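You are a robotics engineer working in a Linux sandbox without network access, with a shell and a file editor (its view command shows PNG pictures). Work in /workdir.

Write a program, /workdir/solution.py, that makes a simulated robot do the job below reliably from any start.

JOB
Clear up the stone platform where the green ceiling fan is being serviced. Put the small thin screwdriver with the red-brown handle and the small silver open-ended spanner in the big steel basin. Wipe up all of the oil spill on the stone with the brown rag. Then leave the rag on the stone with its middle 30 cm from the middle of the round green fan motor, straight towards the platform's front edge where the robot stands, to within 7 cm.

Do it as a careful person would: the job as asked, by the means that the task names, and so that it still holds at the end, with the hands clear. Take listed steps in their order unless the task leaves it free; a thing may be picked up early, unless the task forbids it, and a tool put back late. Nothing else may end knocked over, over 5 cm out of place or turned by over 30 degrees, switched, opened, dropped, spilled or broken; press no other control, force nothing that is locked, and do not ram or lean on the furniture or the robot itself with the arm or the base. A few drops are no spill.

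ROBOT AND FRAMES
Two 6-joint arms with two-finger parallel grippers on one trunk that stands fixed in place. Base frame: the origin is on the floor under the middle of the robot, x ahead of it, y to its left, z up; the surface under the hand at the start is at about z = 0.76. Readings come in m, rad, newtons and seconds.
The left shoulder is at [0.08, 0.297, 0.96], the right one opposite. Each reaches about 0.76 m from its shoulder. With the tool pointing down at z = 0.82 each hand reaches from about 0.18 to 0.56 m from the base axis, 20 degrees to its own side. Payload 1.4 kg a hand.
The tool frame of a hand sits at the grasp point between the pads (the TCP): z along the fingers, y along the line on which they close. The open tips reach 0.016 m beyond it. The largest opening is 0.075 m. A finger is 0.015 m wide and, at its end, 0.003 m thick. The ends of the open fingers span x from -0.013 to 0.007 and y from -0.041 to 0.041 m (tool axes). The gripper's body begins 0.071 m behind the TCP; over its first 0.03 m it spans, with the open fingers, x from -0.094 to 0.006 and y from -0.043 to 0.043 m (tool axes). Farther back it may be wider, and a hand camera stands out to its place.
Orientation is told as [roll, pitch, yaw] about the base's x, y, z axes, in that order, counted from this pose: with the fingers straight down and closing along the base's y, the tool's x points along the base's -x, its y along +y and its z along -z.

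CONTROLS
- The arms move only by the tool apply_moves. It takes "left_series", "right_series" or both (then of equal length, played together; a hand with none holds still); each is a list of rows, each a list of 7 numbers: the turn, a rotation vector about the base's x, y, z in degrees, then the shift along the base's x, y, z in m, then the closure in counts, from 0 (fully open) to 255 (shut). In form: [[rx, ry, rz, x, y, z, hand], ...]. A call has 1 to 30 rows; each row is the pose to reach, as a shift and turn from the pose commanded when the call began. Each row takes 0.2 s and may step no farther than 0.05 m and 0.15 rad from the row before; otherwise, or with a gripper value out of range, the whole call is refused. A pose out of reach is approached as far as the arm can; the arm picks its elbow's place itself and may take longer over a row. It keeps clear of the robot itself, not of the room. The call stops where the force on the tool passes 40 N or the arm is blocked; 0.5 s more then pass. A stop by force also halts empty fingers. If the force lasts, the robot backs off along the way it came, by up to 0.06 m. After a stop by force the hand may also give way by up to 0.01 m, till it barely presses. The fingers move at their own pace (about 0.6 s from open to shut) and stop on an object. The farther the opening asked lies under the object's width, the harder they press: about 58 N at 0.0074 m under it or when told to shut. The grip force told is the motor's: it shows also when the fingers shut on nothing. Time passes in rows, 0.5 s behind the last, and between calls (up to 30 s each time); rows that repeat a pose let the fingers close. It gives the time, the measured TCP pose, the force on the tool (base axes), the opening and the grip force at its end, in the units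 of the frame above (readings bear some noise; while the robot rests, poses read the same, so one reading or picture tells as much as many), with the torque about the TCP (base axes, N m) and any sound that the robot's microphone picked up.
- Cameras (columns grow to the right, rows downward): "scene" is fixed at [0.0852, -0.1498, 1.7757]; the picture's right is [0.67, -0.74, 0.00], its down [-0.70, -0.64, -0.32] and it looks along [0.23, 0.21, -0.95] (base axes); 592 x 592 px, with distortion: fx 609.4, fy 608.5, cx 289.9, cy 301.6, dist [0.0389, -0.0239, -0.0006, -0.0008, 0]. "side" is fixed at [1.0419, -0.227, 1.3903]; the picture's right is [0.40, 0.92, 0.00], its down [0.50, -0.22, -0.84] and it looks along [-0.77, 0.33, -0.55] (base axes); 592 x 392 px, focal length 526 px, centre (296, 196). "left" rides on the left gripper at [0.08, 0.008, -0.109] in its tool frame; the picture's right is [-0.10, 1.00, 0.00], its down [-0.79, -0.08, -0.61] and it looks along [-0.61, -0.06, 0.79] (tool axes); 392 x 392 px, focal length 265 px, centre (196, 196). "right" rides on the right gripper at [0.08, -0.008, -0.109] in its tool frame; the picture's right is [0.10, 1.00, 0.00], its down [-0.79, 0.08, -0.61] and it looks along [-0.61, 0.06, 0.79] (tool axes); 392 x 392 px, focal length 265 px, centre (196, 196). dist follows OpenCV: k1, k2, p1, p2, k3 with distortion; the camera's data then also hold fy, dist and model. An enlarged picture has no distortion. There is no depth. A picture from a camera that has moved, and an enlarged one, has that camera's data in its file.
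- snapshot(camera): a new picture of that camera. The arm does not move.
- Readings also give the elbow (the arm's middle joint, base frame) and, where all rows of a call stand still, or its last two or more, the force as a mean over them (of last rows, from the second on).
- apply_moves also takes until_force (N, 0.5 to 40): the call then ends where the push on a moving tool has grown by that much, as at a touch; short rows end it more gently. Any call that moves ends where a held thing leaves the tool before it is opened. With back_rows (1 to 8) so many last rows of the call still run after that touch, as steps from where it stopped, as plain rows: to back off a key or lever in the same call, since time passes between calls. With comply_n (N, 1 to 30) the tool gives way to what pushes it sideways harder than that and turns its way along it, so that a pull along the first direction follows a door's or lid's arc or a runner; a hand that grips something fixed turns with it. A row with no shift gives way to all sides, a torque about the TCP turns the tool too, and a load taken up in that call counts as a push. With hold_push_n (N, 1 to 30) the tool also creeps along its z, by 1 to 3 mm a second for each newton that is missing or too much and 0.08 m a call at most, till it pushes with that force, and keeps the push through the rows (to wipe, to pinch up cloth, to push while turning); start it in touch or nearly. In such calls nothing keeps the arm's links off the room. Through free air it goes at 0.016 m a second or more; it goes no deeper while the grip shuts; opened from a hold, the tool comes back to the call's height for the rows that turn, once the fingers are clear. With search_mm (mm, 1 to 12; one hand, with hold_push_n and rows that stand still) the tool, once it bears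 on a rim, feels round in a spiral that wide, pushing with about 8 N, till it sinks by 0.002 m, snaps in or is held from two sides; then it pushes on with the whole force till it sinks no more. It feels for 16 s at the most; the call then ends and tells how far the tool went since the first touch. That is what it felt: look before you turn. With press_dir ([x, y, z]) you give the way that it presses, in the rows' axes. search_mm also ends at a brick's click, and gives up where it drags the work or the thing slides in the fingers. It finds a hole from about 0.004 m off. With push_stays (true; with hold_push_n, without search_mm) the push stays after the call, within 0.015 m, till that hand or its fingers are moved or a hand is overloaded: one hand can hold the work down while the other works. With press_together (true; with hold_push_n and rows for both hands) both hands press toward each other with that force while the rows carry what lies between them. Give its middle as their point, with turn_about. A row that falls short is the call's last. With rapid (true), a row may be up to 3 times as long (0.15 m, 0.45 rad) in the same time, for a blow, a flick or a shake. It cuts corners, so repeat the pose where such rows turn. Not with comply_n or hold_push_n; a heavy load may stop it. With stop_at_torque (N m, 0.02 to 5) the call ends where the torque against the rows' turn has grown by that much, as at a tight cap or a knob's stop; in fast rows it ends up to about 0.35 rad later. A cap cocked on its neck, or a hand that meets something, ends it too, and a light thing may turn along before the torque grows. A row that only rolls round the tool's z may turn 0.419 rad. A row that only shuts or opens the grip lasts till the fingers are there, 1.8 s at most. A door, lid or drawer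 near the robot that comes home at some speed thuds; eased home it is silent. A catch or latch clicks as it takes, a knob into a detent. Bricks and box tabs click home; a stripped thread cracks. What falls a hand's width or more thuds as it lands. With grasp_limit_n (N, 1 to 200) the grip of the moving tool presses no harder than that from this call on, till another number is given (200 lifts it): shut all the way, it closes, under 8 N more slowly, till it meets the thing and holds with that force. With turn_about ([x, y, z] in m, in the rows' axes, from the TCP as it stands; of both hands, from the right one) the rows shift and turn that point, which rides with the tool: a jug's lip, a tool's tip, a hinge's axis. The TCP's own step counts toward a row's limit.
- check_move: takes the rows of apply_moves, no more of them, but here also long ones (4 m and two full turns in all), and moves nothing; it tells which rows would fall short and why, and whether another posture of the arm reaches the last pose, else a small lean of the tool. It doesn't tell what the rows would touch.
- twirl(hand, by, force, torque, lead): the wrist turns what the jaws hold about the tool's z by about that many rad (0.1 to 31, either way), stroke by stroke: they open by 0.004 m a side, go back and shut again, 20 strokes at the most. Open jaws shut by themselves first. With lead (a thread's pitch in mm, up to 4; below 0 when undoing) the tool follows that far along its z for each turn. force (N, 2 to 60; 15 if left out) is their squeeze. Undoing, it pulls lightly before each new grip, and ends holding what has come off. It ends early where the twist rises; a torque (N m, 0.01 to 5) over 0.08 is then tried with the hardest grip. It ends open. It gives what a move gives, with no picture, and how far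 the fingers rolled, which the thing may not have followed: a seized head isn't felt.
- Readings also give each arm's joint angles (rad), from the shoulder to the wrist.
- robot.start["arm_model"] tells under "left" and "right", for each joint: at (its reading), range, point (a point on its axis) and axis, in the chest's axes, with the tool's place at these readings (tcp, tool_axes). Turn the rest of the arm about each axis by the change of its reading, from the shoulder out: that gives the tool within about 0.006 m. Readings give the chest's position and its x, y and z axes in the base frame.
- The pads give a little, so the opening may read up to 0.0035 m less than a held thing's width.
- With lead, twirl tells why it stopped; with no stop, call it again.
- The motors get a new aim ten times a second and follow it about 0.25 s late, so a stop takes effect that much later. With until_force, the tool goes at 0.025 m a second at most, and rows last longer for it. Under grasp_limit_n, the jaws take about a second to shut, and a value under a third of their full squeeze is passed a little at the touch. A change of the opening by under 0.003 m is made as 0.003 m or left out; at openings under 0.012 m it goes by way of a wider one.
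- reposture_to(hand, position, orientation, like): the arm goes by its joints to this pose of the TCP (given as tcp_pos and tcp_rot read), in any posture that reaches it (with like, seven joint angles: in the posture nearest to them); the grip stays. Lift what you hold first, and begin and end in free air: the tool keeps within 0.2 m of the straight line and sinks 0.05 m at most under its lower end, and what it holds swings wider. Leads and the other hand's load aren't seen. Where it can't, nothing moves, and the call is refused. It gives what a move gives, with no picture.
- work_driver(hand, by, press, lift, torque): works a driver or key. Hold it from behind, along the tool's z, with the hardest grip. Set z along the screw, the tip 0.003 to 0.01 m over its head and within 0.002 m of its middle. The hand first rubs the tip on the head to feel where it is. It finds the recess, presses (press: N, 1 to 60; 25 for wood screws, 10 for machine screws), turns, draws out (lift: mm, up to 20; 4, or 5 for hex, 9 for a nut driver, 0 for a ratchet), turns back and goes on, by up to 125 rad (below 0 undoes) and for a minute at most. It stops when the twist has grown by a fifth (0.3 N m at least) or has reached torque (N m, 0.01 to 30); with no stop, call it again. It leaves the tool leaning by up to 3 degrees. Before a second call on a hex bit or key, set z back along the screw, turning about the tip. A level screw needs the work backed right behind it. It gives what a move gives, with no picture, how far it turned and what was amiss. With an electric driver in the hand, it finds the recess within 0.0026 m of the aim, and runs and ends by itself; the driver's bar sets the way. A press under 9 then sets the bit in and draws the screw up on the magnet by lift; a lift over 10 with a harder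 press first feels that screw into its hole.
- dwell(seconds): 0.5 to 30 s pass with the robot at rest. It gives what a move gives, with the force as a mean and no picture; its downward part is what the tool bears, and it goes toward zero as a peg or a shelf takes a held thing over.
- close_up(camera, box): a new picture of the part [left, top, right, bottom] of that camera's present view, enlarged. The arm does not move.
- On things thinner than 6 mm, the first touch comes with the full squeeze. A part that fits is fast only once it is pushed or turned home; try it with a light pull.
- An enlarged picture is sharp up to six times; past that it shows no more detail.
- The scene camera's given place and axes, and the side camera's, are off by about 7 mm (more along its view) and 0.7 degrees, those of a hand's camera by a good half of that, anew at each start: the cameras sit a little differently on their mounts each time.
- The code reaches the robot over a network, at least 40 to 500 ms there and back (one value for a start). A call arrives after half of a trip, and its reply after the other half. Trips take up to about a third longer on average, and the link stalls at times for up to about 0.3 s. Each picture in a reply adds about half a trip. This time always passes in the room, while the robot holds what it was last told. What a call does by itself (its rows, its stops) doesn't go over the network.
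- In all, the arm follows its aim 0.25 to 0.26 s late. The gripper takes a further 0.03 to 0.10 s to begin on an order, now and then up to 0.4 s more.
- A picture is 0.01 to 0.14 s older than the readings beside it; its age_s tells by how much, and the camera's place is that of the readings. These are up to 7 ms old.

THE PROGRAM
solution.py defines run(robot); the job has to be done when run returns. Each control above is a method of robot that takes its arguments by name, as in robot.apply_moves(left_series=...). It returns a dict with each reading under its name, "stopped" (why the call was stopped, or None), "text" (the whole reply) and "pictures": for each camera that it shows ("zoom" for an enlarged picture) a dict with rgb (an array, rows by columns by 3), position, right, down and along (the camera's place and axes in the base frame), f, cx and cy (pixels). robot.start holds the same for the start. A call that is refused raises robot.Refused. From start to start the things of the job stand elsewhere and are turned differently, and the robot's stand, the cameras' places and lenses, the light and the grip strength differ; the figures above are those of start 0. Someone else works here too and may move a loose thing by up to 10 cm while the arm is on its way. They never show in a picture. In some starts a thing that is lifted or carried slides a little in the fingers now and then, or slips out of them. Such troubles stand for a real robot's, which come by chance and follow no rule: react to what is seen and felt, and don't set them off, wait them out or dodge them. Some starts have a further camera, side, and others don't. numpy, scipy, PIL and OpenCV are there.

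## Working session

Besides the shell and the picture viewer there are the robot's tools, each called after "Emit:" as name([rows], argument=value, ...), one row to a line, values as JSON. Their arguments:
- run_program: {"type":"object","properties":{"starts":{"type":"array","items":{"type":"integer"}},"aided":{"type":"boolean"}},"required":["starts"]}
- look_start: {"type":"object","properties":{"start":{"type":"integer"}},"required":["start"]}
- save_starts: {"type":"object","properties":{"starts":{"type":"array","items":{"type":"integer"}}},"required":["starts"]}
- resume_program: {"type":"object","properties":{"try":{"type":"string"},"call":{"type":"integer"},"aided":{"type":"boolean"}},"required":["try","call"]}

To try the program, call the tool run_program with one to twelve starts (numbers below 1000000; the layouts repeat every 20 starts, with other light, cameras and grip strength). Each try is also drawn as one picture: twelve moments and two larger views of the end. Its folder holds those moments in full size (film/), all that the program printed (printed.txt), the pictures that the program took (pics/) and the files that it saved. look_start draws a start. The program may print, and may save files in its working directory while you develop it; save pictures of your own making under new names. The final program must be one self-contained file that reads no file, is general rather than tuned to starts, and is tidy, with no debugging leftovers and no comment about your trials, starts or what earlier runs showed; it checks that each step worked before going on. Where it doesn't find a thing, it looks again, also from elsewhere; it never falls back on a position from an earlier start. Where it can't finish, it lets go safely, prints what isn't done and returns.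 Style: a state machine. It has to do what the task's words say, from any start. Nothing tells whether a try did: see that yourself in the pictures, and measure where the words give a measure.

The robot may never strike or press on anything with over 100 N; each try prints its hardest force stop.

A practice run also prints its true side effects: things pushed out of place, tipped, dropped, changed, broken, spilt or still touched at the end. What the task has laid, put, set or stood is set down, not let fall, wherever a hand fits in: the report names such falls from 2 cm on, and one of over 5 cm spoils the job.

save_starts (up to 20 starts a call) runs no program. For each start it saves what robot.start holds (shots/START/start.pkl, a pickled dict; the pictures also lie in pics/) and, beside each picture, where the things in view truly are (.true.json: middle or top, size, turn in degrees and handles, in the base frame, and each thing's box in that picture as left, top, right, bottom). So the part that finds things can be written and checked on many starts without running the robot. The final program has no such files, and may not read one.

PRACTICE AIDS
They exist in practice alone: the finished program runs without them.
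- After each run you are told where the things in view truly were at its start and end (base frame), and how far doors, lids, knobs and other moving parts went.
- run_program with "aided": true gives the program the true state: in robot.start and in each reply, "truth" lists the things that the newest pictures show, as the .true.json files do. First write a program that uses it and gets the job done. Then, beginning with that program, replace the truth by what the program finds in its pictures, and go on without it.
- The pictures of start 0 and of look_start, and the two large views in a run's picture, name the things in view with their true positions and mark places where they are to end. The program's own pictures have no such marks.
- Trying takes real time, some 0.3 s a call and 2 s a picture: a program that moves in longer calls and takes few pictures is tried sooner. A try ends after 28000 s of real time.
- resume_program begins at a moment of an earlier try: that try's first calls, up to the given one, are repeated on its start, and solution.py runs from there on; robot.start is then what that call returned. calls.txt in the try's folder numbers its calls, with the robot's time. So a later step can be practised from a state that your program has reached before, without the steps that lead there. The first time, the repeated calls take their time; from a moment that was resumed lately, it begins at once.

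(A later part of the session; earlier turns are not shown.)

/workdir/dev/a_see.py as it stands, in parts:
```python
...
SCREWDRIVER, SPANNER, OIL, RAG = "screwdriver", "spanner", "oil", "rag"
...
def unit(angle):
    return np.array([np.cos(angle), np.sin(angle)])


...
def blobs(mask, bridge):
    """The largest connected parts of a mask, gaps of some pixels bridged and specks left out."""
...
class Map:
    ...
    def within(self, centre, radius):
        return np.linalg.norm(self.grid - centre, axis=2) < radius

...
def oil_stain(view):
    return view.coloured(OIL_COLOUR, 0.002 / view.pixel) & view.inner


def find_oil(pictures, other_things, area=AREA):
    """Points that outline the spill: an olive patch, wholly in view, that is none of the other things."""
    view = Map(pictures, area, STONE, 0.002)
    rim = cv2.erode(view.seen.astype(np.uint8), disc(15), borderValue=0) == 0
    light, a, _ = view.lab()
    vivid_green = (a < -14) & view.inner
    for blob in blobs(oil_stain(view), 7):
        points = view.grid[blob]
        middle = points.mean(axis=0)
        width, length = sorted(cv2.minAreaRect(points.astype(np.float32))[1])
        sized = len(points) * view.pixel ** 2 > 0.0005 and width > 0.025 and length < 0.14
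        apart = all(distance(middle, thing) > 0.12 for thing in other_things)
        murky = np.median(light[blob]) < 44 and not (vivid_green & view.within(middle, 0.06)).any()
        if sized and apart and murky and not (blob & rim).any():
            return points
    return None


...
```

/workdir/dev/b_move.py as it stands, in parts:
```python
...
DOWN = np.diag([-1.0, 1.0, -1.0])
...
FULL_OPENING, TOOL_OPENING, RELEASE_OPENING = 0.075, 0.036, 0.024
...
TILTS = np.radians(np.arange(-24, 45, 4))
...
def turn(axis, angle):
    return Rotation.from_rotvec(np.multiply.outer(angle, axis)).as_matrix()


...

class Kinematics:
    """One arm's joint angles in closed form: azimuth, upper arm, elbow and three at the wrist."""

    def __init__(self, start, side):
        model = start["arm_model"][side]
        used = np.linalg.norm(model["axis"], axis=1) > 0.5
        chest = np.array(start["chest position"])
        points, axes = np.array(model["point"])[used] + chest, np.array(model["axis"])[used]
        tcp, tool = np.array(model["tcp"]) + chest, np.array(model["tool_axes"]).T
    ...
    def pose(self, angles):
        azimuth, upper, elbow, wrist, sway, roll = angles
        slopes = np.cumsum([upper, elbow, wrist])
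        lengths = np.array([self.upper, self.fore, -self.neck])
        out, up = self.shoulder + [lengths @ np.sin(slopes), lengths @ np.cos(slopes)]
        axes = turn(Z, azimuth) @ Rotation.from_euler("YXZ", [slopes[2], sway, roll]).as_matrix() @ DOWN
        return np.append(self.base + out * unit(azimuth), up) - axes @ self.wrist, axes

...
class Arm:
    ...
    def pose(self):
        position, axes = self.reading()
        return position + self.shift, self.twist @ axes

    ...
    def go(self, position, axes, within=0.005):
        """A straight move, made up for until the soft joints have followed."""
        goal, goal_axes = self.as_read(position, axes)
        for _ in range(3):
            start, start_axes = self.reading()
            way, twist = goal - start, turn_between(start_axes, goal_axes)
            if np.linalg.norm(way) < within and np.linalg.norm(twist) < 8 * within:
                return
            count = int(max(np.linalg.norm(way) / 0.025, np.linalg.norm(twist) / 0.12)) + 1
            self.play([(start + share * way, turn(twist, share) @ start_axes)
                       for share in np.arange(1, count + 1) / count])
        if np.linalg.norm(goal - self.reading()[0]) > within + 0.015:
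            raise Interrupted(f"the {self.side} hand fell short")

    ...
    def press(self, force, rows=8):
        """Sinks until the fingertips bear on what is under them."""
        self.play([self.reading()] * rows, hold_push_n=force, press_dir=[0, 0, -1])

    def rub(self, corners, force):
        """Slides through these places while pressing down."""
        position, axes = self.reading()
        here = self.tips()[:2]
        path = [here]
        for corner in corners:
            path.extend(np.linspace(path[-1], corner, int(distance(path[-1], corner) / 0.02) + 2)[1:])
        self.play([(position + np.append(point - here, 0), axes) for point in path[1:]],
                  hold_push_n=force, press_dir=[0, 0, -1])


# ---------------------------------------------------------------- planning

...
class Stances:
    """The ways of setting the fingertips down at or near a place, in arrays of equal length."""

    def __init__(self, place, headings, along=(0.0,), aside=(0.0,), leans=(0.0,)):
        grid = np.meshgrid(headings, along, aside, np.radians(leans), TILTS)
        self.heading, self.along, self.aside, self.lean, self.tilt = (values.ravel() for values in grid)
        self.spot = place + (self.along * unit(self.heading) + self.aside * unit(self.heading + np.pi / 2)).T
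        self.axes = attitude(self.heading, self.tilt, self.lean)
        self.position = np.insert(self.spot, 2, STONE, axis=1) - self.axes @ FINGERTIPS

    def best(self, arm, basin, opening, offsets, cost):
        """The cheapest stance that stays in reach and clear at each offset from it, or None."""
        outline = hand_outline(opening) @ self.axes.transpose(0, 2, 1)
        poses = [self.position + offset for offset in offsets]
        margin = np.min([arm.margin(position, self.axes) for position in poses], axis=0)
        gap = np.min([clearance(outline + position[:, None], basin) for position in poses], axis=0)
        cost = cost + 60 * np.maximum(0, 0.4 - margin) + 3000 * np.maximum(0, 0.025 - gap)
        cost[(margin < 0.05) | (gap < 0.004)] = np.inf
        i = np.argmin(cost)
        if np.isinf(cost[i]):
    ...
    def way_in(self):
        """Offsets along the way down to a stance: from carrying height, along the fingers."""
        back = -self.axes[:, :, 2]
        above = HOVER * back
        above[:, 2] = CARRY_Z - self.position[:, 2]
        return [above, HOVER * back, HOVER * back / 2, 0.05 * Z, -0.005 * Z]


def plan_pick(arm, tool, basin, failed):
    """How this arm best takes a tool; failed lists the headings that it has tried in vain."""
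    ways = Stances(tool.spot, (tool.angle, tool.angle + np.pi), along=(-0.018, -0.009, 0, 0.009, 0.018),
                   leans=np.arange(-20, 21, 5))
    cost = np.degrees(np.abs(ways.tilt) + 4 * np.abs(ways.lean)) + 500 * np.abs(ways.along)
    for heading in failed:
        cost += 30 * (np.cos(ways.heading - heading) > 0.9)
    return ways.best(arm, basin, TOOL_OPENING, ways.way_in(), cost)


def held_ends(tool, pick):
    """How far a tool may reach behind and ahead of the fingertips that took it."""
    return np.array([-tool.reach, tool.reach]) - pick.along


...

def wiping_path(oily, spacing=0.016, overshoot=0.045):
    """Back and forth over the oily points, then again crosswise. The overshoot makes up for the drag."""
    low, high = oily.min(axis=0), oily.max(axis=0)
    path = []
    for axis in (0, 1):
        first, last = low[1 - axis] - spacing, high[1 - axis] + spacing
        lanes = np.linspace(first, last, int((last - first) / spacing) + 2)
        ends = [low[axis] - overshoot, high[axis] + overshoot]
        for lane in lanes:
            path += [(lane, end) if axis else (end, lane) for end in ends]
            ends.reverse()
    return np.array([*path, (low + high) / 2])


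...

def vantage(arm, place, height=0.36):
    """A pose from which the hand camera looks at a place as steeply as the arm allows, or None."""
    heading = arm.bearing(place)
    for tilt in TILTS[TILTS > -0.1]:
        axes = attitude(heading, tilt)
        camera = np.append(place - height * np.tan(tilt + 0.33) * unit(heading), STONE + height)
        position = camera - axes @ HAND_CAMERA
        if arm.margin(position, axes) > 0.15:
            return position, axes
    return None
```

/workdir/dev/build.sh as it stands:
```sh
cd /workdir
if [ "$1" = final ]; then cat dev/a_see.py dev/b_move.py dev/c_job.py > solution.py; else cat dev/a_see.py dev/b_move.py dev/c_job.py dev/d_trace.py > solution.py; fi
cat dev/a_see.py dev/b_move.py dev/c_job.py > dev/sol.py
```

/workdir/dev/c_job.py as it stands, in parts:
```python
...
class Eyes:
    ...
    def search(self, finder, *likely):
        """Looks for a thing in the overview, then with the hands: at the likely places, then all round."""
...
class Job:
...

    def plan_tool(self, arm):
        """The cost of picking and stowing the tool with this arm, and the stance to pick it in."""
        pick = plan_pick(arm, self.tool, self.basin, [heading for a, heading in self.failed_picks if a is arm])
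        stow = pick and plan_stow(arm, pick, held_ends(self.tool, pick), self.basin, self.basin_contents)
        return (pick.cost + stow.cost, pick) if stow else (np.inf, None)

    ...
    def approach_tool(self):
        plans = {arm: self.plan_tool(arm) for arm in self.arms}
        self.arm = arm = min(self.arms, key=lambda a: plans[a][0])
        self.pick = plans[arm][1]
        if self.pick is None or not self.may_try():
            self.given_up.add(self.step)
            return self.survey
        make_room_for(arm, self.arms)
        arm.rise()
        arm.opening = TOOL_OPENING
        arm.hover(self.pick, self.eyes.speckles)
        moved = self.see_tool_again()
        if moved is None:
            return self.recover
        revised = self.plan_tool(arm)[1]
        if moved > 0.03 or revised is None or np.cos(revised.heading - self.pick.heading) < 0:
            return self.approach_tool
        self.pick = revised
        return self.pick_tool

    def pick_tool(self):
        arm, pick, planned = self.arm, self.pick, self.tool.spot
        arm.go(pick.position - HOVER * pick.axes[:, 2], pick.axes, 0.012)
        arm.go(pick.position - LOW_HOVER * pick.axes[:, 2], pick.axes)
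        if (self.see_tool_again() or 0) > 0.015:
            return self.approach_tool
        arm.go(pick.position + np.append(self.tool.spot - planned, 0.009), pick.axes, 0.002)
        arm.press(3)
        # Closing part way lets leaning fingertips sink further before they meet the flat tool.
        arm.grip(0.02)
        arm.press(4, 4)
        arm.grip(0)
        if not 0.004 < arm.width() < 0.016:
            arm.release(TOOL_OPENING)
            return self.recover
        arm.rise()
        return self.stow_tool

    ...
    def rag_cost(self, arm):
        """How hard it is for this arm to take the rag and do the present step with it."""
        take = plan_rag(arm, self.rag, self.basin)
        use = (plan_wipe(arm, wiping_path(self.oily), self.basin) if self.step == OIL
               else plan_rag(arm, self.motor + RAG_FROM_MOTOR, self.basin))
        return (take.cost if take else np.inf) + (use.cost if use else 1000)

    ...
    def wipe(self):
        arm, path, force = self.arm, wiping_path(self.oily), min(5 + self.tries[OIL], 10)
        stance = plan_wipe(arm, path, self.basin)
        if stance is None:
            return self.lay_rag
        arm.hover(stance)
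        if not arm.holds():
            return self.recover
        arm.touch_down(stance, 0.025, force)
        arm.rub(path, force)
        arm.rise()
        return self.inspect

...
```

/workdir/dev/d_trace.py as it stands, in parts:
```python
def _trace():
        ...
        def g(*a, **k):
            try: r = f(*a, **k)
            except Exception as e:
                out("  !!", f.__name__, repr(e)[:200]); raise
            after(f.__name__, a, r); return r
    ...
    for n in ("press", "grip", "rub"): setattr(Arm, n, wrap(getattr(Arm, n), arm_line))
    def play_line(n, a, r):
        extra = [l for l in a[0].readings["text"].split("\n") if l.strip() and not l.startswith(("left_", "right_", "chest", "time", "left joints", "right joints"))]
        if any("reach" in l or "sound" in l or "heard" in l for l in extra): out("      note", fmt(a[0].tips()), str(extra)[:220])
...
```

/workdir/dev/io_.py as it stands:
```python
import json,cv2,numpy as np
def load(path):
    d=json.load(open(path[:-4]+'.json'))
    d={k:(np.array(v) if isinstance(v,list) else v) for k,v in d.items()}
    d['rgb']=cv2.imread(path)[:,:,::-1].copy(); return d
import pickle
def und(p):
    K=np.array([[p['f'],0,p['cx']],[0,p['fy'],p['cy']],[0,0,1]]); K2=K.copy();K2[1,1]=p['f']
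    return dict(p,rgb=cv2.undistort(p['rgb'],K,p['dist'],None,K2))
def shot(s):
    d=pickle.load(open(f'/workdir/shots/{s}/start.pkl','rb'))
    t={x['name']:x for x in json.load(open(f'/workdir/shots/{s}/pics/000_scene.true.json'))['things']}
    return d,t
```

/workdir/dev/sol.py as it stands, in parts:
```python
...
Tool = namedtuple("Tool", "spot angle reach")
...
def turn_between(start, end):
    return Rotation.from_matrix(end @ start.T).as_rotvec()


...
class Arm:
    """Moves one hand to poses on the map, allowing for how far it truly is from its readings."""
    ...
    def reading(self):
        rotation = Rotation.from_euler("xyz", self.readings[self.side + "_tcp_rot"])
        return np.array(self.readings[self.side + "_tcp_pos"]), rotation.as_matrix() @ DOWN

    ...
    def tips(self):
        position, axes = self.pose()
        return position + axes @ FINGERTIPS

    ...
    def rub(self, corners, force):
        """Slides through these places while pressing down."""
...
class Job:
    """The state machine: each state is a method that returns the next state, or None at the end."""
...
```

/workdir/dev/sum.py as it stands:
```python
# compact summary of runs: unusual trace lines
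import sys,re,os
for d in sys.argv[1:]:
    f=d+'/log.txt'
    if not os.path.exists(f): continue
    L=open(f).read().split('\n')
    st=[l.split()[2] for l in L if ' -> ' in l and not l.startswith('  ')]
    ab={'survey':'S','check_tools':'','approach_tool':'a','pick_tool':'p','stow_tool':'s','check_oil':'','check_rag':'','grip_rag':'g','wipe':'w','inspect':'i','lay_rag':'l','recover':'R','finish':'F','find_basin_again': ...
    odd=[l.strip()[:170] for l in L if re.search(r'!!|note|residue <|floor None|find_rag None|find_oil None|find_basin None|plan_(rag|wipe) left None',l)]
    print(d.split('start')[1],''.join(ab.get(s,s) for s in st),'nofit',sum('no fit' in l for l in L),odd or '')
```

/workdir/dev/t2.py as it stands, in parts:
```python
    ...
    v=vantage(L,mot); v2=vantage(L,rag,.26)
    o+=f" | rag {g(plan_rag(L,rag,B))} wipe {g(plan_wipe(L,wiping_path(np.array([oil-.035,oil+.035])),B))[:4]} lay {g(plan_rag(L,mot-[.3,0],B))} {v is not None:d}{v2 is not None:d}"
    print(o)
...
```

View /workdir/dev/v.png

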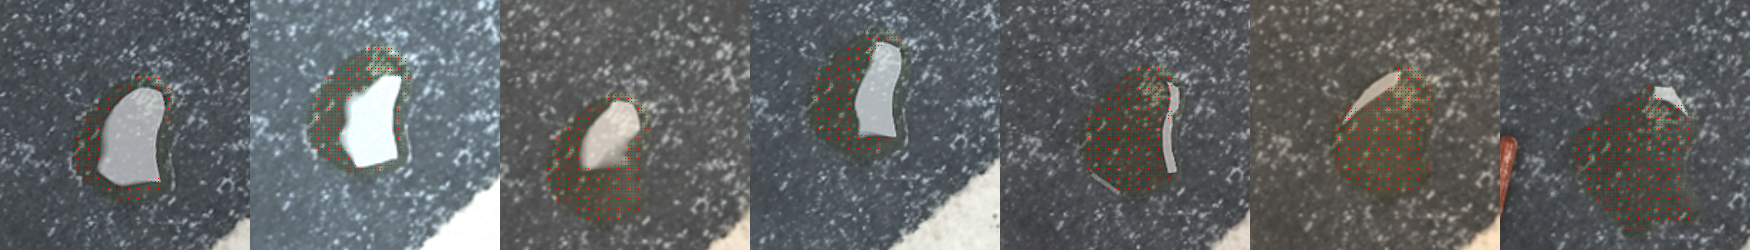

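```bash
cd /workdir && python3 - <<'EOF'
def sub(f,a,b):
    s=open(f).read(); assert s.count(a)==1,(f,a,s.count(a)); open(f,'w').write(s.replace(a,b))
def between(f,a,b,new):
    s=open(f).read(); i=s.index(a); j=s.index(b,i); open(f,'w').write(s[:i]+new+s[j:])
A,B,C='dev/a_see.py','dev/b_move.py','dev/c_job.py'
sub(A,'''    for blob in blobs(oil_stain(view), 7):''','''    stain = oil_stain(view)
    for blob in blobs(stain, 7):''')
sub(A,'''        if sized and apart and murky and not (blob & rim).any():
            return points''','''        if sized and apart and murky and not (blob & rim).any():
            return view.grid[stain & view.within(middle, 0.08)]  # glare may cut the patch in parts''')
sub(B,'''    """The ways of setting the fingertips down at or near a place, in arrays of equal length."""

    def __init__(self, place, headings, along=(0.0,), aside=(0.0,), leans=(0.0,)):
        grid = np.meshgrid(headings, along, aside, np.radians(leans), TILTS)
        self.heading, self.along, self.aside, self.lean, self.tilt = (values.ravel() for values in grid)
        self.spot = place + (self.along * unit(self.heading) + self.aside * unit(self.heading + np.pi / 2)).T
''','''    """The ways of setting the fingertips down at or near a place, in arrays of equal length.

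    The spots lie along and aside of lines through the place; the hand heads along them, give or take a skew.
    """

    def __init__(self, place, lines, along=(0.0,), aside=(0.0,), leans=(0.0,), skews=(0.0,)):
        grid = np.meshgrid(lines, along, aside, np.radians(leans), np.radians(skews), TILTS)
        line, self.along, self.aside, self.lean, self.skew, self.tilt = (values.ravel() for values in grid)
        self.spot = place + (self.along * unit(line) + self.aside * unit(line + np.pi / 2)).T
        self.heading = line + self.skew
''')
between(B,'def plan_pick','def held_ends','''def plan_pick(arm, tool, basin, failed, begun=None):
    """How this arm best takes a tool, shunning the headings that failed and keeping to a pick already begun."""
    ways = Stances(tool.spot, (tool.angle, tool.angle + np.pi), along=(-0.018, -0.009, 0, 0.009, 0.018),
                   leans=(-10, -5, 0, 5, 10), skews=(-30, -20, -10, 0, 10, 20, 30))
    cost = np.degrees(np.abs(ways.tilt) + 5 * np.abs(ways.lean) + 2 * np.abs(ways.skew)) + 500 * np.abs(ways.along)
    for heading in failed:
        cost += 30 * (np.cos(ways.heading - heading) > 0.9)
    if begun is not None:
        cost += 1000 * (np.cos(ways.heading - begun.heading) < 0.9)
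    return ways.best(arm, basin, TOOL_OPENING, ways.way_in(), cost)


''')
between(B,'def wiping_path','def vantage','''def wiping_path(arm, oily, advance=0.008, overshoot=0.045):
    """A zigzag across the arm's direction, out over the oily points and back, ending at their middle.

    Friction makes the hand trail each stroke, and the press bends the wrist outwards; the margins allow for both.
    """
    bearing = arm.bearing(oily.mean(axis=0))
    frame = np.array([unit(bearing), unit(bearing + np.pi / 2)])
    (near, right), (far, left) = np.percentile(oily @ frame.T, (0, 100), axis=0)
    lanes = np.arange(near - 0.035, far + 0.01, advance)
    lanes = np.concatenate([lanes, lanes[-2::-1] - advance / 2])
    sides = np.resize([right - overshoot, left + overshoot], len(lanes))
    return np.vstack([np.column_stack([lanes, sides]) @ frame, oily.mean(axis=0)])


def plan_wipe(arm, path, basin):
    """A stance at the end of a path, in an attitude in which this arm can rub all along it."""
    middle = path[-1]
    ways = Stances(middle, arm.bearing(middle) + np.radians([-20, 0, 20]))
    cost = np.degrees(np.abs(ways.tilt - 0.1) + 0.2 * np.abs(ways.heading - arm.bearing(middle)))
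    corners = [np.append(corner - middle, 0) for corner in cv2.convexHull(path.astype(np.float32))[:, 0]]
    return ways.best(arm, basin, 0.0, ways.way_in() + corners, cost)


''')
sub(C,'''    def plan_tool(self, arm):
        """The cost of picking and stowing the tool with this arm, and the stance to pick it in."""
        pick = plan_pick(arm, self.tool, self.basin, [heading for a, heading in self.failed_picks if a is arm])
''','''    def plan_tool(self, arm, begun=None):
        """The cost of picking and stowing the tool with this arm, and the stance to pick it in."""
        failed = [heading for other, heading in self.failed_picks if other is arm]
        pick = plan_pick(arm, self.tool, self.basin, failed, begun)
''')
sub(C,'''        revised = self.plan_tool(arm)[1]
        if moved > 0.03 or revised is None or np.cos(revised.heading - self.pick.heading) < 0:
            return self.approach_tool
''','''        if moved > 0.03:
            return self.approach_tool
        revised = self.plan_tool(arm, self.pick)[1]
        if revised is None or np.cos(revised.heading - self.pick.heading) < 0.9:
            self.failed_picks.append((arm, self.pick.heading))
            return self.approach_tool
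''')
sub(C,'''        arm.go(pick.position + np.append(self.tool.spot - planned, 0.009), pick.axes, 0.002)
        arm.press(3)
''','''        arm.go(pick.position + np.append(self.tool.spot - planned, 0.016 + 0.02 * abs(pick.lean)), pick.axes, 0.002)
        arm.press(3, 10)
''')
sub(C,"plan_wipe(arm, wiping_path(self.oily), self.basin)","plan_wipe(arm, wiping_path(arm, self.oily), self.basin)")
sub(C,'''        arm, path, force = self.arm, wiping_path(self.oily), min(5 + self.tries[OIL], 10)
''','''        arm, force = self.arm, min(5 + self.tries[OIL], 8)
        path = wiping_path(arm, self.oily)
''')
EOF
sh dev/build.sh; sed -i 's/wiping_path(np.array(\[oil-.035,oil+.035\]))/wiping_path(L,np.array([oil-[.03,.038],oil+[.03,.038]]))/' dev/t2.py; python3 dev/t2.py; python3 dev/t6.py | tail -15; python3 dev/t5.py | grep -E "^(moved|slip)"
```

```text
< truncated: earlier output is in /tmp/bash_jobs.1000/13a45440b82e/stdout >
 h  45 t  4 l  8 | rag t 36 a -5 wipe t  4 lay t 16 a  0 11
 3 |l c  0 h -47 t  0 l  0 a  0 > c 59 h  15 t 12 l -8 |l c 16 h 323 t 16 l  0 a  0 > c 53 h -45 t 24 l  0 | rag t 44 a-40 wipe t 16 lay t 20 a  0 11
 4 |r c 20 h  80 t 20 l  0 a  0 > c 28 h -15 t  8 l  0 |l c 16 h 274 t 16 l  0 a  0 > c 57 h  15 t 12 l -8 | rag t 44 a-40 wipe t 16 lay t 20 a  0 11
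 5 |l c  0 h  18 t  0 l  0 a  0 > c 35 h-165 t  4 l  8 |l c  6 h  21 t  4 l  0 a  0 > c 33 h-105 t  8 l  0 | rag t 32 a  0 wipe t  4 lay t 16 a  0 11
 6 |l c  3 h 103 t  0 l  0 a  0 > c 29 h -45 t  8 l  0 |l c  7 h  50 t  0 l  0 a  0 > c 39 h -30 t  8 l  0 | rag t 44 a-10 wipe t 16 lay t 16 a  0 11
 7 |l c 16 h -68 t 16 l  0 a  0 > c 29 h -45 t  8 l  0 |l c 29 h 283 t 28 l  0 a  0 > c 53 h -45 t 24 l -8 | rag t 44 a-10 wipe t 16 lay t 16 a  0 11
 8 |r c  6 h 138 t  0 l  0 a  0 > c 22 h  90 t  8 l  0 |r c 39 h  88 t  0 l  0 a 18 > c 44 h -45 t 12 l  8 | rag t 36 a -5 wipe t  4 lay t 16 a  0 11
 9 |l c  0 h 298 t  0 l  0 a  0 > c 40 h-150 t  4 l  8 |l c 20 h  -6 t 20 l  0 a  0 > c 45 h  30 t 24 l -8 | rag t 44 a-25 wipe t 16 lay t 20 a  0 11
10 |l c  0 h 315 t  0 l  0 a  0 > c 29 h -45 t  8 l  0 |l c 12 h 340 t 12 l  0 a  0 > c 34 h -30 t  8 l  0 | rag t 44 a-10 wipe t 16 lay t 16 a  0 11
11 |r c 18 h  38 t  8 l  0 a  0 > c 12 h -15 t  8 l  0 |l c 16 h 333 t 16 l  0 a  0 > c 66 h  15 t 16 l-16 | rag t 44 a-60 wipe t 16 lay t 24 a  0 11
12 |l c  1 h  86 t  0 l  0 a  0 > c 40 h  60 t  4 l -8 |l c 12 h 327 t 12 l  0 a  0 > c 36 h-120 t 12 l  8 | rag t 44 a-60 wipe t 24 lay t 28 a  0 11
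13 |l c  2 h 297 t  0 l  0 a  0 > c 59 h-120 t 12 l  8 |l c 44 h  84 t -4 l -5 a  0 > c 64 h  45 t  8 l-16 | rag t 44 a-40 wipe t 16 lay t 20 a  0 11
14 |l c  0 h  51 t  0 l  0 a  0 > c 44 h-165 t  4 l  8 |r c 49 h  57 t 12 l  0 a  0 > c 19 h  15 t  8 l  0 | rag t 44 a  0 wipe t  8 lay t 16 a  0 11
15 |r c  4 h  61 t  4 l  0 a  0 > c 16 h  90 t  8 l  0 |r c 19 h 154 t  0 l  0 a  0 > c 33 h  90 t  8 l  0 | rag t 36 a -5 wipe t  4 lay t 16 a  0 11
16 |l c  0 h  66 t  0 l  0 a  0 > c 40 h-150 t  4 l  8 |l c 43 h  79 t  0 l -5 a  0 > c 45 h  15 t  8 l  0 | rag t 44 a-25 wipe t 16 lay t 20 a  0 11
17 |l c 12 h -50 t  8 l  0 a  0 > c 32 h-120 t  8 l  8 |l c 53 h 252 t  0 l 10 a  0 > c 47 h-120 t  8 l  0 | rag t 44 a-25 wipe t 16 lay t 20 a  0 11
18 |r c 11 h 147 t  0 l  0 a  0 > c 22 h -15 t  8 l  0 |r c 82 h  71 t 32 l  0 a  9 > c 71 h  30 t 12 l  0 | rag t 44 a-40 wipe t 16 lay t 20 a  0 11
19 |l c 33 h  52 t-24 l  0 a 18 > c 93 h -60 t 12 l  0 |l c  5 h 346 t  4 l  0 a  0 > c 29 h -75 t  8 l  0 | rag t 28 a  0 wipe t  4 lay t 16 a  0 11
[array([0.41, 0.47, 0.9 ]), array([0.4 , 0.59, 0.92])]
[True, True, True, True, True, True, True, True, True]
884 [ 52.   118.7  197.17]
(283, 'spa', [0.29, -0.06], [0.38, 0.05], 318, 'tilt', [44.0, 20.0], 'lean', [-10.0, -8.0])
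(267, 'spa', [0.44, -0.07], [0.64, 0.09], 46, 'tilt', [32.0, 12.0], 'lean', [-10.0, -8.0])
(247, 'spa', [0.29, -0.07], [0.4, 0.02], 121, 'tilt', [44.0, 20.0], 'lean', [-10.0, 0.0])
(237, 'spa', [0.3, -0.09], [0.35, 0.04], 162, 'tilt', [-8.0, 12.0], 'lean', [-5.0, 8.0])
(224, 'spa', [0.43, -0.03], [0.6, 0.03], 74, 'tilt', [-24.0, 8.0], 'lean', [-5.0, -8.0])
(215, 'spa', [0.43, -0.12], [0.56, -0.03], 134, 'tilt', [44.0, 36.0], 'lean', [0.0, 8.0])
(212, 'spa', [0.31, -0.03], [0.38, 0.1], 327, 'tilt', [44.0, 24.0], 'lean', [0.0, -8.0])
(210, 'spa', [0.41, -0.13], [0.53, -0.04], 128, 'tilt', [44.0, 24.0], 'lean', [0.0, 0.0])
(198, 'spa', [0.4, -0.1], [0.52, -0.0], 146, 'tilt', [12.0, 12.0], 'lean', [-10.0, -8.0])
(197, 'spa', [0.28, -0.07], [0.34, 0.06], 337, 'tilt', [-8.0, 12.0], 'lean', [0.0, 0.0])
(194, 'spa', [0.41, -0.04], [0.56, 0.02], 251, 'tilt', [-24.0, 8.0], 'lean', [0.0, 0.0])
(192, 'spa', [0.43, -0.06], [0.6, 0.07], 61, 'tilt', [36.0, 24.0], 'lean', [0.0, 0.0])
(188, 'scr', [0.29, -0.08], [0.19, 0.1], 49, 'tilt', [-24.0, 12.0], 'lean', [0.0, 0.0])
(181, 'spa', [0.45, -0.14], [0.59, 0.11], 62, 'tilt', [-4.0, 16.0], 'lean', [10.0, 16.0])
Still running in the background as job /tmp/bash_jobs.1000/13a45440b82e (pid 4276).
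```

```bash
cd /workdir && tail -2 /tmp/bash_jobs.1000/13a45440b82e/stdout; nproc; python3 - <<'EOF'
import sys,time; sys.path.insert(0,'dev')
from sol import *
from io_ import *
class R: pass
r=R(); r.start=shot(0)[0]; J=Job(r); J.basin=np.array([.29,-.08]); J.tool=Tool(np.array([.41,.16]),1.,.061)
t=time.process_time(); J.plan_tool(J.arms[0]); print(time.process_time()-t)
EOF
cat > dev/e_test.py <<'EOF'


def _harness():
    """Development only: forces a skewed grip and logs the rubbing."""
    init = Stances.__init__
    def forced(self, place, lines, along=(0.0,), aside=(0.0,), leans=(0.0,), skews=(0.0,)):
        init(self, place, lines, along, aside, leans, (-30, 30) if len(skews) > 1 else skews)
    Stances.__init__ = forced
    log = open("rub.txt", "w")
    play = Arm.play
    def patched(self, poses, **options):
        if not options or len(poses) < 40: return play(self, poses, **options)
        p0, a0 = self.reading(); t0 = self.tips(); prev = p0
        for i in range(0, len(poses), 6):
            part = poses[i:i + 6]; here = self.reading()
            play(self, [(here[0] + p - prev, here[1]) for p, a in part], **options); prev = part[-1][0]
            print(*(t0 + prev - p0)[:2], *self.tips(), *np.degrees(turn_between(a0, self.reading()[1])), *self.readings[self.side + "_wrist_force"], file=log, flush=True)
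    Arm.play = patched
_harness()
EOF
sh dev/build.sh; cat dev/e_test.py >> solution.py
```

```text
moved 447 4
slip 217 12
2
0.38941017899999997
```

Emit:
run_program(starts=[132,102])

```text
start 132: the program ran to its end; ended at 377 s after 222 calls; force stops 0; side effects: none; picture: runs/012_start132/film.png
truly, at the start (base frame, m): small spanner middle [0.534, 0.221, 0.762], turned 147.0 degrees; steel basin middle [0.44, -0.03, 0.797], turned -90.0 degrees; small screwdriver middle [0.447, 0.169, 0.765], turned -94.0 degrees; brown rag middle [0.767, 0.15, 0.774], its own corners [[0.7, 0.243, 0.761], [0.696, 0.093, 0.761], [0.814, 0.099, 0.761], [0.847, 0.165, 0.761]], 45% lying open; platform middle top [0.65, 0.35, 0.76], turned -90.0 degrees; pry bar middle [0.608, -0.187, 0.767], turned -162.0 degrees; red pliers handle middle [0.718, -0.153, 0.773], turned to -0.0 degrees (shut 0.0, open 32.0); red pliers middle [0.71, -0.13, 0.77], turned -179.0 degrees; blue pliers handle middle [0.736, -0.09, 0.766], turned to 0.0 degrees (shut 0.0, open 32.0); blue pliers middle [0.721, -0.078, 0.766], turned -159.0 degrees
truly, at the end (base frame, m): small spanner middle [0.427, -0.02, 0.766], turned -151.0 degrees; steel basin middle [0.44, -0.029, 0.797], turned -90.0 degrees; small screwdriver middle [0.463, -0.036, 0.769], turned 29.0 degrees; brown rag middle [0.636, 0.26, 0.776], its own corners [[0.549, 0.269, 0.761], [0.621, 0.166, 0.79], [0.604, 0.19, 0.761], [0.57, 0.299, 0.761]], 30% lying open; platform middle top [0.65, 0.35, 0.76], turned -90.0 degrees; steel parts dish middle [0.42, -0.62, 0.781], turned -90.0 degrees; dusting brush middle [0.34, -0.84, 0.768], turned 82.0 degrees; grease tin middle [0.46, -0.78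, 0.776], turned -90.0 degrees
truly, parts that move: red pliers handle turns from 0 (shut) to 32 (open) degrees: -0 at the start, -0 to -0 on the way, -0 at the end; blue pliers handle turns from 0 (shut) to 32 (open) degrees: 0 at the start, 0 to 0 on the way, 0 at the end; second middle drawer unit drawer slides from 0 (shut) to 455 (open) mm: 0 at the start, 0 to 0 on the way, 0 at the end; green motor shaft turns from 0 (shut) to 360 (open) degrees: -0 at the start, -0 to -0 on the way, -0 at the end; parts case latch turns from 0 (shut) to 90 (open) degrees: -0 at the start, -0 to -0 on the way, -0 at the end
pick_tool was interrupted: stopped in row 6 (left hand): the held thing left the tool; the commanded pose is now the measured one
The job is done.

start 102: the program ran to its end; ended at 247 s after 148 calls; force stops 0; side effects: none; picture: runs/012_start102/film.png
truly, at the start (base frame, m): small spanner middle [0.483, -0.034, 0.762], turned 117.0 degrees; steel basin middle [0.29, -0.18, 0.797], turned -90.0 degrees; small screwdriver middle [0.232, 0.089, 0.765], turned -162.0 degrees; brown rag middle [0.617, 0.0, 0.774], its own corners [[0.55, 0.093, 0.761], [0.546, -0.058, 0.761], [0.664, -0.052, 0.761], [0.697, 0.015, 0.761]], 45% lying open; platform middle top [0.5, 0.2, 0.76], turned -90.0 degrees; pry bar middle [0.458, -0.338, 0.767], turned -162.0 degrees; red pliers handle middle [0.568, -0.303, 0.773], turned to -0.0 degrees (shut 0.0, open 32.0); red pliers middle [0.56, -0.28, 0.77], turned -179.0 degrees
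truly, at the end (base frame, m): small spanner middle [0.269, -0.18, 0.766], turned 90.0 degrees; steel basin middle [0.29, -0.181, 0.797], turned -90.0 degrees; small screwdriver middle [0.29, -0.197, 0.769], turned -90.0 degrees; brown rag middle [0.477, 0.092, 0.773], its own corners [[0.371, 0.089, 0.771], [0.404, 0.091, 0.761], [0.477, 0.025, 0.764], [0.527, 0.094, 0.761]], 30% lying open; platform middle top [0.5, 0.2, 0.76], turned -90.0 degrees; steel parts dish middle [0.27, -0.77, 0.781], turned -90.0 degrees; pry bar middle [0.458, -0.338, 0.767], turned -162.0 degrees; red pliers handle middle [0.568, -0.303, 0.773], turned to -0.0 degrees (shut 0.0, open 32.0)
truly, parts that move: red pliers handle turns from 0 (shut) to 32 (open) degrees: -0 at the start, -0 to -0 on the way, -0 at the end; blue pliers handle turns from 0 (shut) to 32 (open) degrees: 0 at the start, 0 to 0 on the way, 0 at the end; green motor shaft turns from 0 (shut) to 360 (open) degrees: -0 at the start, -0 to -0 on the way, -0 at the end
The job is done.
```

```bash
cd /workdir && python3 dev/sum.py runs/012* | cut -c1-150; for s in 132 102; do grep -E "plan_pick (left|right) St|grip (left|right)|find_oil|find_residue|rub|plan_wipe left" runs/012_start$s/log.txt | sed 's/ \+/ /g; s/F \[[^]]*\]//' | uniq | head -40; echo; done; python3 - <<'EOF'
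import numpy as np,cv2,re
ims=[]
for s in (132,102):
    D=np.loadtxt(f'runs/012_start{s}/rub.txt'); m=re.search(r'find_oil <\d+ pts \[(.*?)\] \[(.*?)\]',open(f'runs/012_start{s}/log.txt').read()); lo,hi=(np.array(g.split(),float) for g in m.groups()); c=(lo+hi)/2
    im=np.full((500,500,3),255,'u1'); px=lambda p:((p-c)*2000+250).astype(np.int32)
    cv2.rectangle(im,tuple(px(lo).tolist()),tuple(px(hi).tolist()),(0,160,0),2); cv2.polylines(im,[px(D[:,:2])],0,(200,200,200)); cv2.polylines(im,[px(D[:,2:4])],0,(0,0,255)); ims.append(im)
    print(s,'lag',(D[:,2:4]-D[:,:2]).min(0).round(3),(D[:,2:4]-D[:,:2]).max(0).round(3),'rot',D[:,5:8].min(0).round(),D[:,5:8].max(0).round(),'Fz',D[:,10].min(),D[:,10].max())
cv2.imwrite('dev/v.png',np.hstack(ims))
EOF
```

```text
102 SapsSapsSgwilSF nofit 2 
132 SapaRSapsSapRSapsSgwilSF nofit 1 ["!! play Interrupted('stopped in row 6 (left hand): the held thing left the tool; the commanded pose is now the 
 plan_pick left St(c65 [0.456, 0.179] h57 t0 l0 a0.000)
 plan_pick right St(c211 [0.457, 0.197] h57 t36 l-10 a0.018)
 plan_pick left St(c62 [0.457, 0.179] h56 t0 l0 a0.000)
 plan_pick left St(c67 [0.473, 0.127] h57 t0 l0 a0.000)
 grip left tips [0.472, 0.127, 0.757]  w 0.0202
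 grip left tips [0.472, 0.127, 0.756]  w 0.0085
 grip left tips [0.469, 0.129, 0.863]  w 0.036
 plan_pick left St(c64 [0.445, 0.17] h-2 t4 l0 a0.000)
 plan_pick right St(c115 [0.445, 0.17] h-2 t44 l0 a0.000)
 plan_pick left St(c64 [0.446, 0.17] h-2 t0 l0 a0.000)
 grip left tips [0.448, 0.171, 0.757]  w 0.0203
 grip left tips [0.448, 0.171, 0.757]  w 0.0085
 grip left tips [0.461, -0.062, 0.762]  w 0.0245
 plan_pick left St(c72 [0.541, 0.211] h357 t12 l0 a0.000)
 plan_pick left St(c71 [0.543, 0.211] h358 t8 l0 a0.000)
 grip left tips [0.547, 0.21, 0.763]  w 0.0204
 grip left tips [0.549, 0.211, 0.763]  w 0.0
 grip left tips [0.55, 0.205, 0.764]  w 0.0358
 plan_pick left St(c73 [0.543, 0.206] h299 t12 l0 a0.000)
 plan_pick left St(c75 [0.544, 0.205] h298 t12 l0 a0.000)
 grip left tips [0.546, 0.205, 0.761]  w 0.02
 grip left tips [0.545, 0.204, 0.761]  w 0.009
 grip left tips [0.442, -0.029, 0.767]  w 0.0239
 find_oil <828 pts [0.574 0.3 ] [0.632 0.376]>
 plan_wipe left St(c14 [0.605, 0.339] h4 t20 l0 a0.000)
 grip left tips [0.737, 0.129, 0.773]  w 0.0036
 plan_wipe left St(c14 [0.605, 0.339] h4 t20 l0 a0.000)
 rub left tips [0.626, 0.321, 0.765]  w 0.0029
 find_residue []
 grip left tips [0.66, 0.233, 0.772]  w 0.075

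 plan_pick left St(c87 [0.254, 0.115] h48 t-16 l0 a0.018)
 plan_pick right St(c141 [0.219, 0.103] h-12 t-16 l0 a-0.018)
 plan_pick right St(c132 [0.254, 0.115] h-12 t-20 l5 a0.018)
 grip right tips [0.253, 0.114, 0.759]  w 0.02
 grip right tips [0.253, 0.115, 0.758]  w 0.0085
 grip right tips [0.276, -0.146, 0.777]  w 0.0245
 plan_pick left St(c76 [0.471, -0.022] h325 t16 l0 a0.000)
 plan_pick right St(c75 [0.471, -0.022] h145 t0 l0 a0.000)
 plan_pick right St(c75 [0.47, -0.023] h145 t0 l0 a0.000)
 grip right tips [0.471, -0.022, 0.756]  w 0.0205
 grip right tips [0.472, -0.022, 0.756]  w 0.009
 grip right tips [0.254, -0.168, 0.767]  w 0.024
 find_oil <928 pts [0.406 0.17 ] [0.468 0.25 ]>
 plan_wipe left St(c2 [0.438, 0.212] h-13 t4 l0 a0.000)
 grip left tips [0.61, 0.008, 0.766]  w 0.0032
 plan_wipe left St(c2 [0.438, 0.212] h-13 t8 l0 a0.000)
 rub left tips [0.426, 0.201, 0.762]  w 0.0032
 find_residue []
 grip left tips [0.481, 0.102, 0.769]  w 0.075

132 lag [ 0.021 -0.022] [0.051 0.028] rot [ -3. -11.  -2.] [ 4. -5.  1.] Fz 6.0 11.0
102 lag [-0.011 -0.033] [0.035 0.017] rot [-7. -6. -1.] [3. 2. 1.] Fz 7.4 11.0
```

View /workdir/dev/v.png

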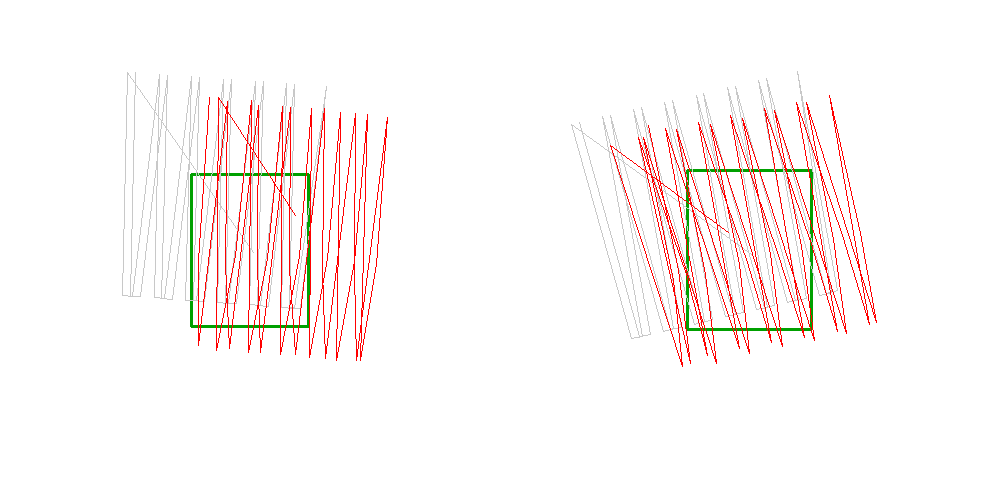

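```bash
cd /workdir && python3 - <<'EOF'
def sub(f,a,b):
    s=open(f).read(); assert s.count(a)==1,(f,a,s.count(a)); open(f,'w').write(s.replace(a,b))
def between(f,a,b,new):
    s=open(f).read(); i=s.index(a); j=s.index(b,i); open(f,'w').write(s[:i]+new+s[j:])
A,B,C='dev/a_see.py','dev/b_move.py','dev/c_job.py'
between(B,'    def rub(self','# ---------------------------------------------------------------- planning','''    def rub(self, corners, force):
        """Slides through these places while pressing down, making up for how that bends the wrist outwards."""
        outward = unit(self.bearing(self.tips()))
        for start, end in zip([self.tips()[:2], *corners], corners):
            position, axes = self.reading()
            drift = outward * np.dot(self.tips()[:2] - start, outward)
            way = np.append(end - start - 0.6 * drift, 0)
            self.play([(position + share * way, axes) for share in shares(np.linalg.norm(way) / 0.022)],
                      hold_push_n=force, press_dir=[0, 0, -1])


''')
sub(B,'''            count = int(max(np.linalg.norm(way) / 0.025, np.linalg.norm(twist) / 0.12)) + 1
            self.play([(start + share * way, turn(twist, share) @ start_axes)
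                       for share in np.arange(1, count + 1) / count])
''','''            rows = max(np.linalg.norm(way) / 0.025, np.linalg.norm(twist) / 0.12)
            self.play([(start + share * way, turn(twist, share) @ start_axes) for share in shares(rows)])
''')
sub(B,'''class Kinematics:''','''def shares(rows):
    """Equal steps up to 1, more than that many."""
    return np.linspace(0, 1, int(rows) + 2)[1:]


class Kinematics:''')
between(B,'def wiping_path','def plan_wipe','''def wiping_path(arm, oily, advance=0.008, overshoot=0.05):
    """A zigzag across the arm's direction, out over the oily points and back, ending at their middle.

    The strokes overshoot, because friction makes the hand trail them.
    """
    bearing = arm.bearing(oily.mean(axis=0))
    frame = np.array([unit(bearing), unit(bearing + np.pi / 2)])
    (near, right), (far, left) = np.percentile(oily @ frame.T, (0, 100), axis=0)
    lanes = np.arange(near - 2 * advance, far + 2 * advance, advance)
    lanes = np.concatenate([lanes, lanes[-2::-1] - advance / 2])
    sides = np.resize([right - overshoot, left + overshoot], len(lanes))
    return np.vstack([np.column_stack([lanes, sides]) @ frame, oily.mean(axis=0)])


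''')
s=open('dev/d_trace.py').read()
s=s.replace("    def play_line(n, a, r):\n","    rub = open('rub.txt', 'w')\n    def play_line(n, a, r):\n        import sys\n        if sys._getframe(2).f_code.co_name == 'rub': print(*a[0].tips(), *np.degrees(Rotation.from_matrix(a[0].pose()[1] @ DOWN).as_rotvec()), *a[0].readings[a[0].side + '_wrist_force'], file=rub, flush=True)\n")
open('dev/d_trace.py','w').write(s)
EOF
cat > dev/rub.py <<'EOF'
import numpy as np,cv2,re,sys,os
ims=[]
for d in sys.argv[1:]:
    if not os.path.getsize(d+'/rub.txt'): continue
    D=np.loadtxt(d+'/rub.txt'); m=re.search(r'find_oil <\d+ pts \[(.*?)\] \[(.*?)\]',open(d+'/log.txt').read()); lo,hi=(np.array(g.split(),float) for g in m.groups()); c=(lo+hi)/2
    im=np.full((260,260,3),255,'u1'); px=lambda p:((p-c)*1200+130).astype(np.int32)
    cv2.rectangle(im,tuple(px(lo).tolist()),tuple(px(hi).tolist()),(0,160,0),2); cv2.polylines(im,[px(D[:,:2])],0,(0,0,255)); cv2.putText(im,d.split('start')[1],(3,14),0,.5,(0,0,0)); ims.append(im)
while len(ims)%6: ims.append(np.full((260,260,3),255,'u1'))
cv2.imwrite('dev/v2.png',np.vstack([np.hstack(ims[i:i+6]) for i in range(0,len(ims),6)]))
EOF
sh dev/build.sh
```

```text
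(no output)
```

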